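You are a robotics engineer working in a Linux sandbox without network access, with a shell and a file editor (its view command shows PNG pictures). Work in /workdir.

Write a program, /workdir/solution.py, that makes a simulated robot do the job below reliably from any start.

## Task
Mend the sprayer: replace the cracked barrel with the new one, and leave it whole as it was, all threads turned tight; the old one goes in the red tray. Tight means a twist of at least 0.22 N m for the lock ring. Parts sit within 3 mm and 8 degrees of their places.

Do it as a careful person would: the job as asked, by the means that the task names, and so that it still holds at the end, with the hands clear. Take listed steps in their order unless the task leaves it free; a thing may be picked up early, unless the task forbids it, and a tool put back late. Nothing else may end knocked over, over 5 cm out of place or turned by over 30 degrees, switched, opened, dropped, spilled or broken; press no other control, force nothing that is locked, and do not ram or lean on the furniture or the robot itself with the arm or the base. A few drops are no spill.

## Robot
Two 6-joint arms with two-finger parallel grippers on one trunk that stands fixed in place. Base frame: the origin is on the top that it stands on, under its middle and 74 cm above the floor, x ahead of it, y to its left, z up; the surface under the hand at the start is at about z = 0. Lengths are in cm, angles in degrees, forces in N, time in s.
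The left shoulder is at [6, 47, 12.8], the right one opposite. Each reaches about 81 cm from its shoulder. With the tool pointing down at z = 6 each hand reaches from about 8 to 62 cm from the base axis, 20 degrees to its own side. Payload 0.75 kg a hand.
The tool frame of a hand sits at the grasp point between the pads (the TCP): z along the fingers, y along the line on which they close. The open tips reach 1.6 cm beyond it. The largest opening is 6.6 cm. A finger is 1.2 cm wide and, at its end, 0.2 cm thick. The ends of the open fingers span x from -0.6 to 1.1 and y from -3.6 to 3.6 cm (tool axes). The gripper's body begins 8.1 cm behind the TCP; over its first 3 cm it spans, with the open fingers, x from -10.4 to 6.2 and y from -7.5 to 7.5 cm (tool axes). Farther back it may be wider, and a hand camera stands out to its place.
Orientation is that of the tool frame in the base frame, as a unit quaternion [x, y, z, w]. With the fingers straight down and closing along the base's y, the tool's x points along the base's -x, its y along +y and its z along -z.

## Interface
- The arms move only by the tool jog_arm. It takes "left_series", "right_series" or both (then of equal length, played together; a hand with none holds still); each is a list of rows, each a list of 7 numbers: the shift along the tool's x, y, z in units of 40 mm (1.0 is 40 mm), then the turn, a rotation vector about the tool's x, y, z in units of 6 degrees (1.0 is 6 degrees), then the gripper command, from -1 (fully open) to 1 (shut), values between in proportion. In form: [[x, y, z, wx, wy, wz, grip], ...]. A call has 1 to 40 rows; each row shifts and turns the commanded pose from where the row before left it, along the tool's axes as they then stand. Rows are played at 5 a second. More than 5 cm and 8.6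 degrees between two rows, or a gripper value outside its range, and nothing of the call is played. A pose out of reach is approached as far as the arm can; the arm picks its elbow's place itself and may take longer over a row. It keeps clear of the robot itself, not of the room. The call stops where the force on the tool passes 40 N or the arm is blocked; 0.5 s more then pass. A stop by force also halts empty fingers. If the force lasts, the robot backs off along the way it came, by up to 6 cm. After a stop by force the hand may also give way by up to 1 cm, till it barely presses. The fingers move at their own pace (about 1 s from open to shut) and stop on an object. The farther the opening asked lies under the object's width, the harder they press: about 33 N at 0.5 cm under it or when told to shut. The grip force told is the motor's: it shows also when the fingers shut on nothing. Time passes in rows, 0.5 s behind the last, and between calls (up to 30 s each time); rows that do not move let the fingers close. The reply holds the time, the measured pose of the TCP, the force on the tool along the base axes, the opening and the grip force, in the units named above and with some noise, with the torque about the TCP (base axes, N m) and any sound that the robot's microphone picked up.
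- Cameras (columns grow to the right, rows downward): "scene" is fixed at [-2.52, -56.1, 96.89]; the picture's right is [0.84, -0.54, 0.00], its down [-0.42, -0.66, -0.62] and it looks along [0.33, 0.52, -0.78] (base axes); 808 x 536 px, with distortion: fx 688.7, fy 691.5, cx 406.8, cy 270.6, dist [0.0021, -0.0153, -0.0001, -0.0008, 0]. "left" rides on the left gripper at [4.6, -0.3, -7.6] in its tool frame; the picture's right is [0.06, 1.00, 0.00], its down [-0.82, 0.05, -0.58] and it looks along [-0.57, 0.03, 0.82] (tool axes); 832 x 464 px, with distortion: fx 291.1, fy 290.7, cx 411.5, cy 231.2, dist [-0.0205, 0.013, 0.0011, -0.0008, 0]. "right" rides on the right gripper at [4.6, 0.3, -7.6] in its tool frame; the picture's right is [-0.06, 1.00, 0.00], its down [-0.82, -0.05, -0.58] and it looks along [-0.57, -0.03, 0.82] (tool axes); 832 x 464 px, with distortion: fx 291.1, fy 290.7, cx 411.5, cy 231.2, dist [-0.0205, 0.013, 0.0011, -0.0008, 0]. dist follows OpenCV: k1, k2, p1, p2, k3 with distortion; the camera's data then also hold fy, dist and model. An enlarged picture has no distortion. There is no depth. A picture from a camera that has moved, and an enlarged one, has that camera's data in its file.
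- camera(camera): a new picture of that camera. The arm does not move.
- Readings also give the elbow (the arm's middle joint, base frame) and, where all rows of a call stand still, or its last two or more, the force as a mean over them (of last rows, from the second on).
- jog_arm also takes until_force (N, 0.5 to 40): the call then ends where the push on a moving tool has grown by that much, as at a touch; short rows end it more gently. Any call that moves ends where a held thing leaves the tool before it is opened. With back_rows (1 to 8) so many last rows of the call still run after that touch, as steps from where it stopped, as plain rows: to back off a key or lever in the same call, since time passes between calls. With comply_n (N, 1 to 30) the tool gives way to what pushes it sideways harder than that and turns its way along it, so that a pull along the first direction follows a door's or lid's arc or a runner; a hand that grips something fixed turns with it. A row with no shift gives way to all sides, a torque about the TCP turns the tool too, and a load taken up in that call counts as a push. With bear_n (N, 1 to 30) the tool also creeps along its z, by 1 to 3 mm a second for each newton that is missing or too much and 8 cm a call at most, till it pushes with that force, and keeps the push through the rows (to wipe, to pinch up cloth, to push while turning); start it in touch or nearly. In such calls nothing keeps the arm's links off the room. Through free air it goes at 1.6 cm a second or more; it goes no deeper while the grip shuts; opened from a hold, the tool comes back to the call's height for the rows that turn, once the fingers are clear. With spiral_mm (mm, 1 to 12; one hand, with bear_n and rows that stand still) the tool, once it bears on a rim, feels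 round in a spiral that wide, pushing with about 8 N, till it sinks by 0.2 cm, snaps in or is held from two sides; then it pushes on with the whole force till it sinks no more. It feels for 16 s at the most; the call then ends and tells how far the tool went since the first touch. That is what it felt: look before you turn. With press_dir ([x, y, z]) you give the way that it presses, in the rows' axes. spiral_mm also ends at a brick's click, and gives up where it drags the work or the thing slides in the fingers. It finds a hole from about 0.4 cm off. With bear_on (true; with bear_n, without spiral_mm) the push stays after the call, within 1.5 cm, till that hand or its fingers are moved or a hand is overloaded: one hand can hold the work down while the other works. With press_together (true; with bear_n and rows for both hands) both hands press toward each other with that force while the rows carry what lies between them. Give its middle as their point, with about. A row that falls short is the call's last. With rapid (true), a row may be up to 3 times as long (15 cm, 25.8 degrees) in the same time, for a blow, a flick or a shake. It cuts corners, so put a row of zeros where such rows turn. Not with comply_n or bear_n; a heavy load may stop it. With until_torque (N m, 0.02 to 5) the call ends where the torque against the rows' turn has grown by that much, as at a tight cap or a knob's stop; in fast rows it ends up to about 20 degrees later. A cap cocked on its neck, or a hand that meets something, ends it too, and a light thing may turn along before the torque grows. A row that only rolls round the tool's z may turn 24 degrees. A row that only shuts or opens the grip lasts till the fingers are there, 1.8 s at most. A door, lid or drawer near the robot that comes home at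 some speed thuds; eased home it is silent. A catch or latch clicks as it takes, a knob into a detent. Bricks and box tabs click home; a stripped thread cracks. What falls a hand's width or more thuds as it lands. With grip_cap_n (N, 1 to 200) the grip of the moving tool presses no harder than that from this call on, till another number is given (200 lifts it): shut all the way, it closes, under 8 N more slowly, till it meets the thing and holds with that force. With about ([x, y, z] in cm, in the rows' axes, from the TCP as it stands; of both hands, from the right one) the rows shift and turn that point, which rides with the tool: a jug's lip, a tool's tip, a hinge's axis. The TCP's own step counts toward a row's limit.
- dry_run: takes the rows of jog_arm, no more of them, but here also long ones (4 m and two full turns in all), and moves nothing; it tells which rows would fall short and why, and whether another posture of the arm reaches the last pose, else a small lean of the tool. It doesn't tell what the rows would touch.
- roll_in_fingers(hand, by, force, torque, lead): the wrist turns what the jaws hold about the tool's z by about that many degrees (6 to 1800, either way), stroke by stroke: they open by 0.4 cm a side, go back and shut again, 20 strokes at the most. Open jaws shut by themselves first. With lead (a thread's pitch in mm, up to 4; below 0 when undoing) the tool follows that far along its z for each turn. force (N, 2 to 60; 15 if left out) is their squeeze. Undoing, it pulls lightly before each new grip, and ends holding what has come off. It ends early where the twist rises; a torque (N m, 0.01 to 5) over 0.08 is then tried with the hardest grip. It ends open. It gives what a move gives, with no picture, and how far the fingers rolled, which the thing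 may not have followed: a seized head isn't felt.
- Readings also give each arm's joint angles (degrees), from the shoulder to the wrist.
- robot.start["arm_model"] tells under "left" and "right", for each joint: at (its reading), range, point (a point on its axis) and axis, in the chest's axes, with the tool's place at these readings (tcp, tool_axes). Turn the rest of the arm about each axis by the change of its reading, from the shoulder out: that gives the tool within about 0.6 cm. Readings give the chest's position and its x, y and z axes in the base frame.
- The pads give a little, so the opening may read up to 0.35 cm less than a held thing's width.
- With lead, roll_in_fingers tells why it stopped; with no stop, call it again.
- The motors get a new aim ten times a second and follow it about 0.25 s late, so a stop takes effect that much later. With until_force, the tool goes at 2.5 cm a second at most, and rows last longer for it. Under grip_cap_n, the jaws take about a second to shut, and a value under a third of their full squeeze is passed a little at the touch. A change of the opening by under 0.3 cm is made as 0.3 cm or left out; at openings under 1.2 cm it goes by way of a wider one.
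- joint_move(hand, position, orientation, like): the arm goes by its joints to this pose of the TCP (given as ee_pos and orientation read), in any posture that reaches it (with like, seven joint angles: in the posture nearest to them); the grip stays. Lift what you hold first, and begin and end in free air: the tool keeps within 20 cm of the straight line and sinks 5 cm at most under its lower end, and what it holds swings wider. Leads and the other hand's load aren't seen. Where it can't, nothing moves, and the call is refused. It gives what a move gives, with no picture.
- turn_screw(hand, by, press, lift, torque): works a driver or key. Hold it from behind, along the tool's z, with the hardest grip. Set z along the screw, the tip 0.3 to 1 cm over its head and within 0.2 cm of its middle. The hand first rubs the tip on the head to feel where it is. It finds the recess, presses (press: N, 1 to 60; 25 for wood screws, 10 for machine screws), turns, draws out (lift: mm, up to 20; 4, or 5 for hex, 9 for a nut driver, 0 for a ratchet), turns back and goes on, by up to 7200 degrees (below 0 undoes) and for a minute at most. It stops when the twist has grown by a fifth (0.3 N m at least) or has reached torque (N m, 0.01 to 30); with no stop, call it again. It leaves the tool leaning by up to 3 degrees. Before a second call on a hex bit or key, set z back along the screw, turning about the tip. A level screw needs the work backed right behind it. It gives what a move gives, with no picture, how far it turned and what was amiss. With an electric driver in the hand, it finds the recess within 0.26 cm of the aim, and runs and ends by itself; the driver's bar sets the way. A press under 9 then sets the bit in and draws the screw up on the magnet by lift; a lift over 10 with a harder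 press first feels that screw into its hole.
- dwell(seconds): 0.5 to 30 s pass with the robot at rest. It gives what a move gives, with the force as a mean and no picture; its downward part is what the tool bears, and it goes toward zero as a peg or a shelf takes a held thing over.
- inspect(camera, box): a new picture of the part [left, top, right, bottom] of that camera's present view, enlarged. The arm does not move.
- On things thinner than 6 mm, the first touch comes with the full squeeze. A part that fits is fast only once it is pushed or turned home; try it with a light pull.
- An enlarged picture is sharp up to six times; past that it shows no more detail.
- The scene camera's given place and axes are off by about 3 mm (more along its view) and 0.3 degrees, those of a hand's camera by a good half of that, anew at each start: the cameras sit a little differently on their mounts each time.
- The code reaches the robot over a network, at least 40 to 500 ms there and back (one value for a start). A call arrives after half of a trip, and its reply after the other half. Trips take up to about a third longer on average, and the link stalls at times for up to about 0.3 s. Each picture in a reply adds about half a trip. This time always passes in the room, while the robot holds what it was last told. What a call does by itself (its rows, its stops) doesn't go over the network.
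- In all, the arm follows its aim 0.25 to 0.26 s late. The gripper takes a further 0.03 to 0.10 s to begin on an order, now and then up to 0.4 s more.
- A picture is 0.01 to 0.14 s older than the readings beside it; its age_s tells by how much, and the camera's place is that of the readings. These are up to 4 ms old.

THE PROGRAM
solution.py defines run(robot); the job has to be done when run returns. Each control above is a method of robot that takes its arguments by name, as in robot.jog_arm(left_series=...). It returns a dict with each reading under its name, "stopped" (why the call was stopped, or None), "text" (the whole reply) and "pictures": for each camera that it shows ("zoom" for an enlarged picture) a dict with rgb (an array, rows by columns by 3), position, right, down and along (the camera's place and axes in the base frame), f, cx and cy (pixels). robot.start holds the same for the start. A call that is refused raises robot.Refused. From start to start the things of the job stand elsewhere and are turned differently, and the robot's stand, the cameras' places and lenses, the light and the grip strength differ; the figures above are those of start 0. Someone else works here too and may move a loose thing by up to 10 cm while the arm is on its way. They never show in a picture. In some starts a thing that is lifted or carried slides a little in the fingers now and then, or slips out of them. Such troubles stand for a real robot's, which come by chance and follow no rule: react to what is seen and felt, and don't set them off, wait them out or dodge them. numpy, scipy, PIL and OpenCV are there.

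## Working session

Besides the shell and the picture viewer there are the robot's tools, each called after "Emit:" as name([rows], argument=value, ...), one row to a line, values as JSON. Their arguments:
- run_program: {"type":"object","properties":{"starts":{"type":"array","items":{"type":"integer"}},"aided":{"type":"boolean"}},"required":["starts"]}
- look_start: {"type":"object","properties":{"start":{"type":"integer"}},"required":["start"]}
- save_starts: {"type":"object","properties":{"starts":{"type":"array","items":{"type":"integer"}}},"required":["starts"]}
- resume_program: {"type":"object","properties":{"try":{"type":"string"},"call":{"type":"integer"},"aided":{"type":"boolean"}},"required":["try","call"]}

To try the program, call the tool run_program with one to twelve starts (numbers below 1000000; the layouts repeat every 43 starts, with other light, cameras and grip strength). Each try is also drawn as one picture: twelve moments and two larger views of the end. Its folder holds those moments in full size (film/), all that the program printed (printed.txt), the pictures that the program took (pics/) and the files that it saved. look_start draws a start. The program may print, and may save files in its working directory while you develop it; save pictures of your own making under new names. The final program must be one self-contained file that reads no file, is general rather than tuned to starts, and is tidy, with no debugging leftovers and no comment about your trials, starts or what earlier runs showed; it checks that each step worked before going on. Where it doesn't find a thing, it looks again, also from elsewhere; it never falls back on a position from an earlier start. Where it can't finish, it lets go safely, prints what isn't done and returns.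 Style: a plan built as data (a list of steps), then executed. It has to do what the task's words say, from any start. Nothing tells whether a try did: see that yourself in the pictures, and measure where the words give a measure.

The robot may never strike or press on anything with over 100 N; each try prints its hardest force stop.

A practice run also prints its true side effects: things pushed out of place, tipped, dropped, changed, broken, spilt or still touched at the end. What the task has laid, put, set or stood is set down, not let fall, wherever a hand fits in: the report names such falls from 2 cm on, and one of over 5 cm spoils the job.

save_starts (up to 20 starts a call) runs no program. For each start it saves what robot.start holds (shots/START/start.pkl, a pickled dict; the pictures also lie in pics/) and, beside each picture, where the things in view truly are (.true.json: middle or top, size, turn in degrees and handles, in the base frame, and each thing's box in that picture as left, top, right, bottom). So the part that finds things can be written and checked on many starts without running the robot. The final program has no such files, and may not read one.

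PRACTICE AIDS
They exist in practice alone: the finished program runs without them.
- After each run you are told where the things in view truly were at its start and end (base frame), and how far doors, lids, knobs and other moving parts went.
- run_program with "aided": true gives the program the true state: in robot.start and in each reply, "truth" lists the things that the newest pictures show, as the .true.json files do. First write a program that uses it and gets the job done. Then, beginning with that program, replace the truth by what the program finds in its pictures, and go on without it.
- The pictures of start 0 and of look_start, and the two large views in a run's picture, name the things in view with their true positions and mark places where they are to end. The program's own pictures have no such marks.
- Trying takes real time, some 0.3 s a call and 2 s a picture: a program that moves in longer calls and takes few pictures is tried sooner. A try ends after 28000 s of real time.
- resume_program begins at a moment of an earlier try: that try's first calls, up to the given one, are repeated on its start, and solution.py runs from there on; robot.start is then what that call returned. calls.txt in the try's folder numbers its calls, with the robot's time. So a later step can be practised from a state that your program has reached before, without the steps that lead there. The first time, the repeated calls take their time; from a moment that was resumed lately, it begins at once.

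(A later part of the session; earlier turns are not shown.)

View /workdir/tmp/cup42.png

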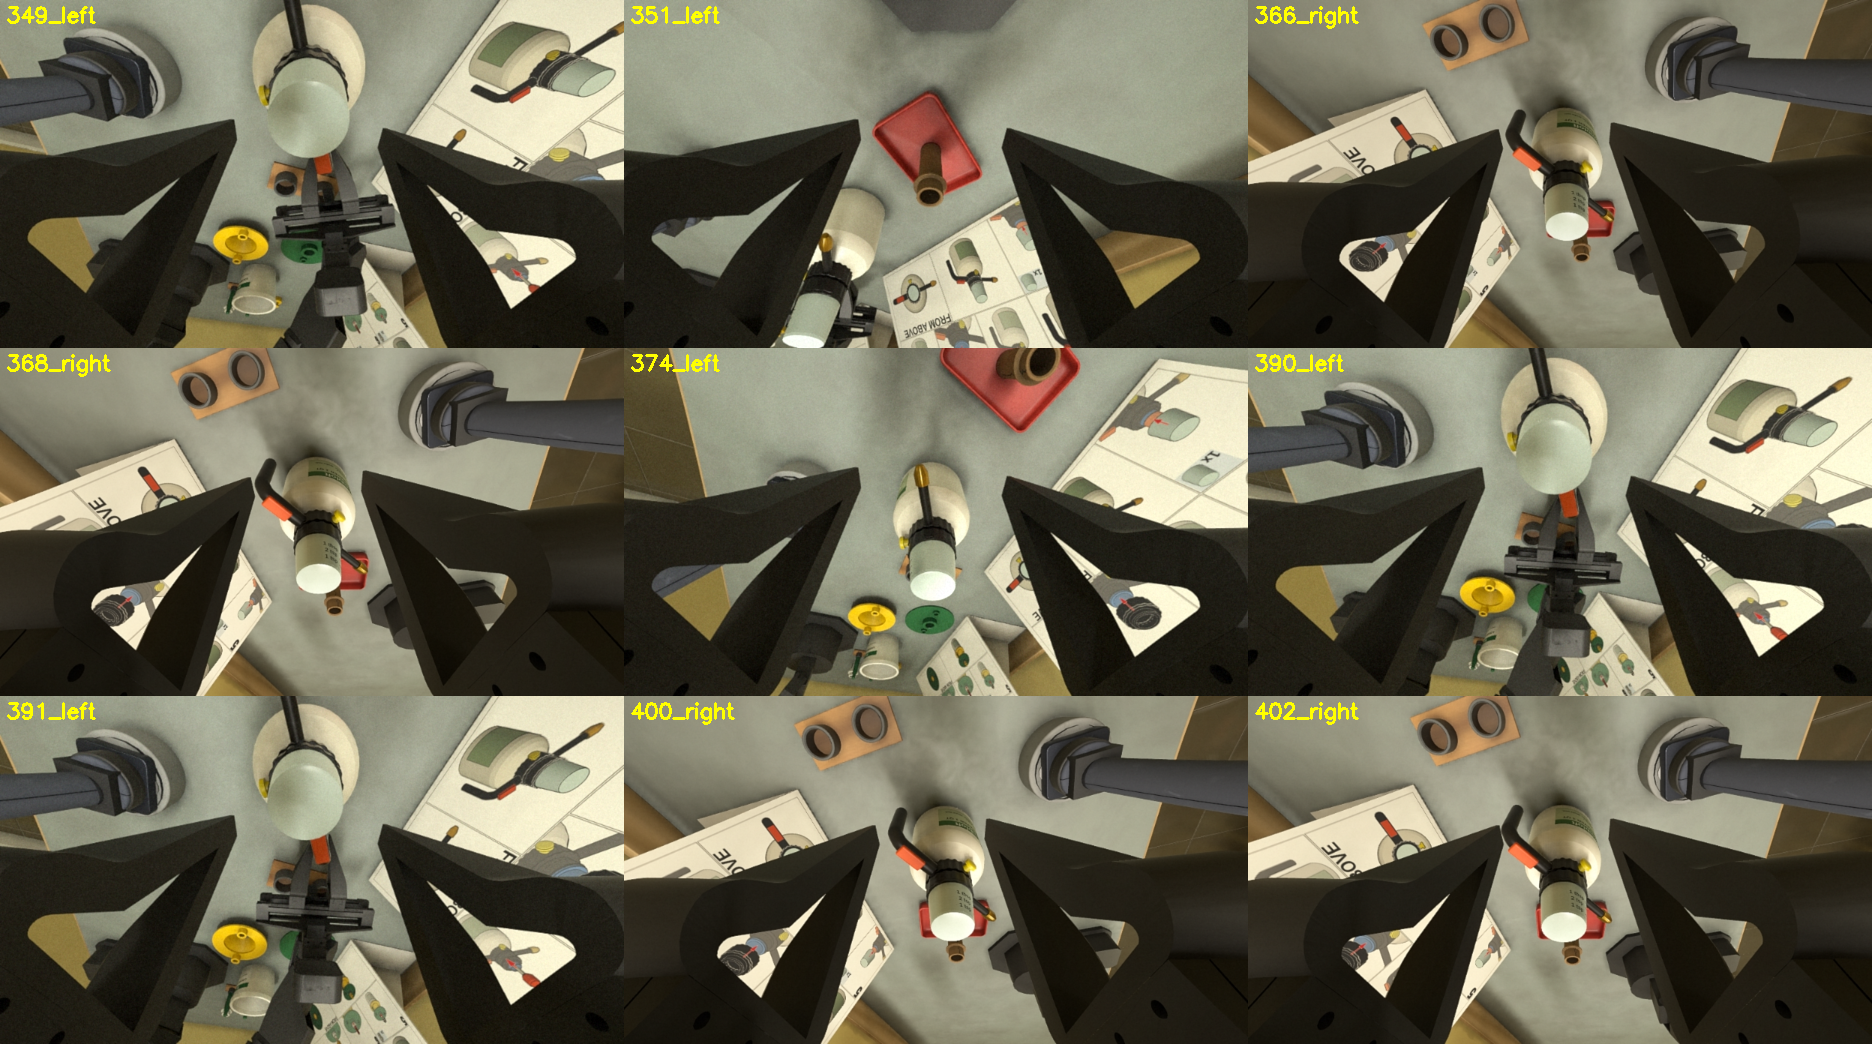

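View /workdir/tmp/ends59.png

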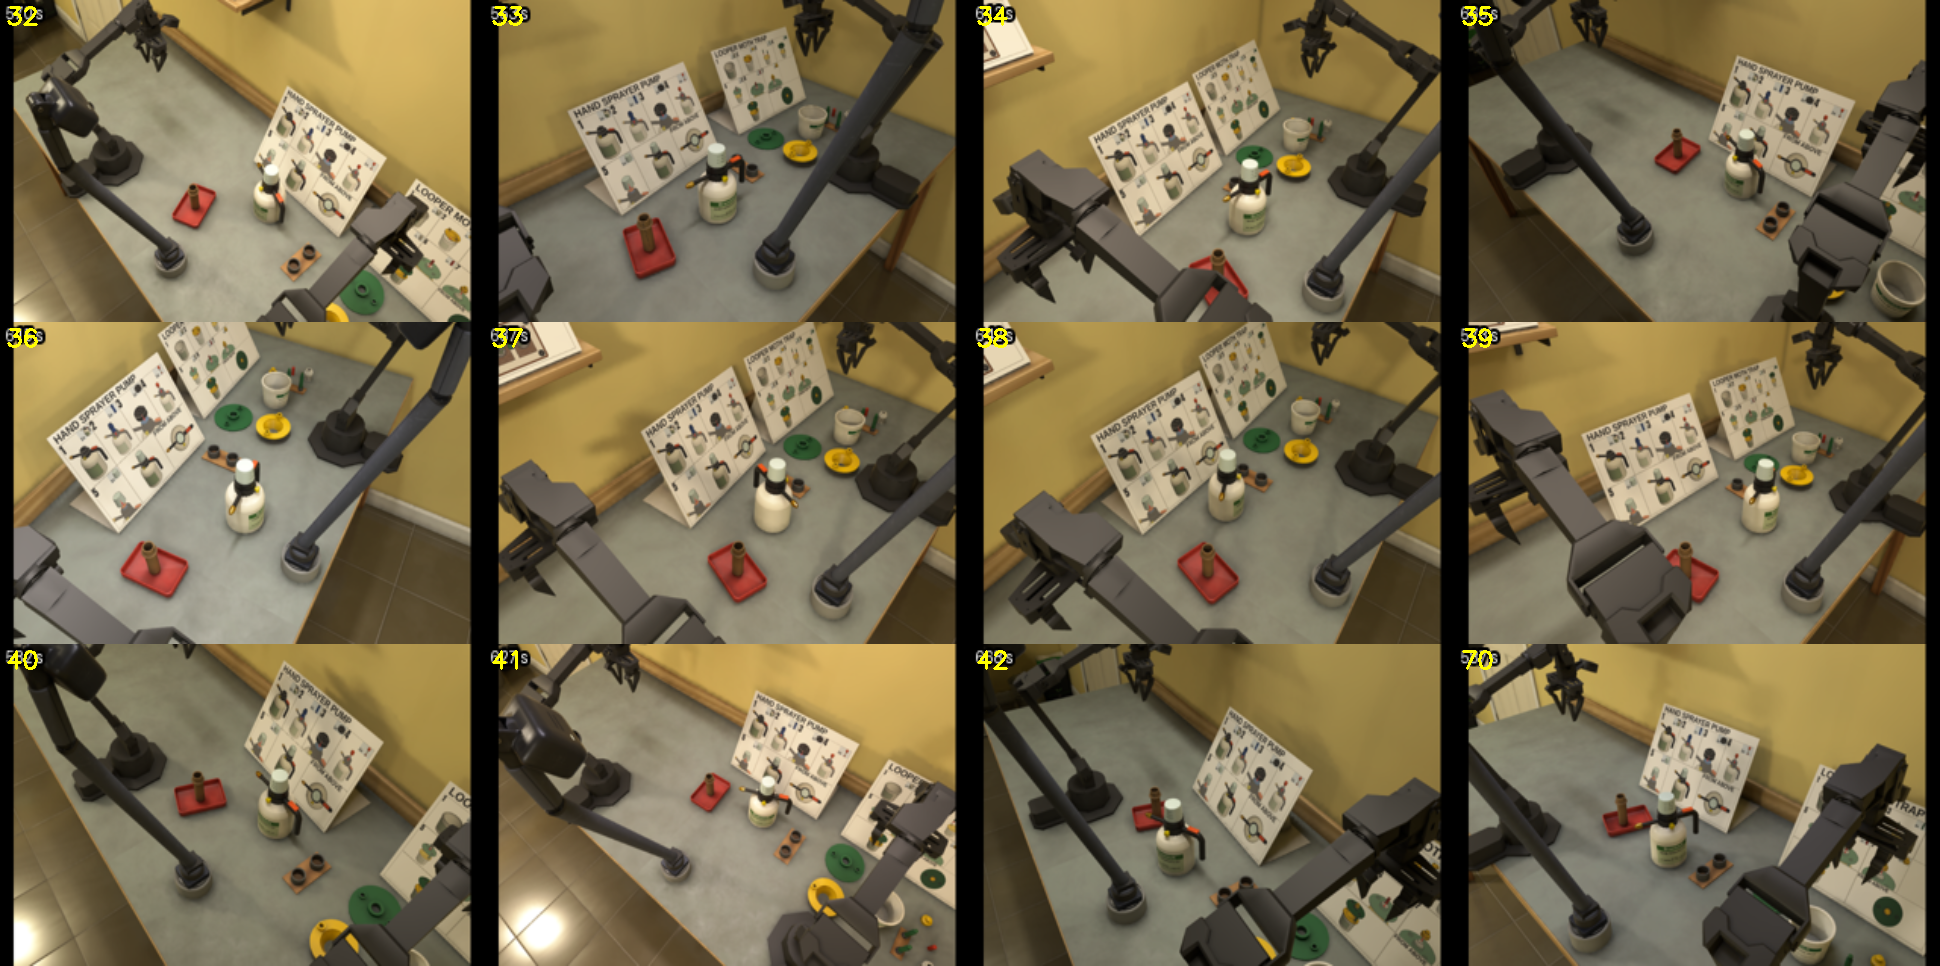

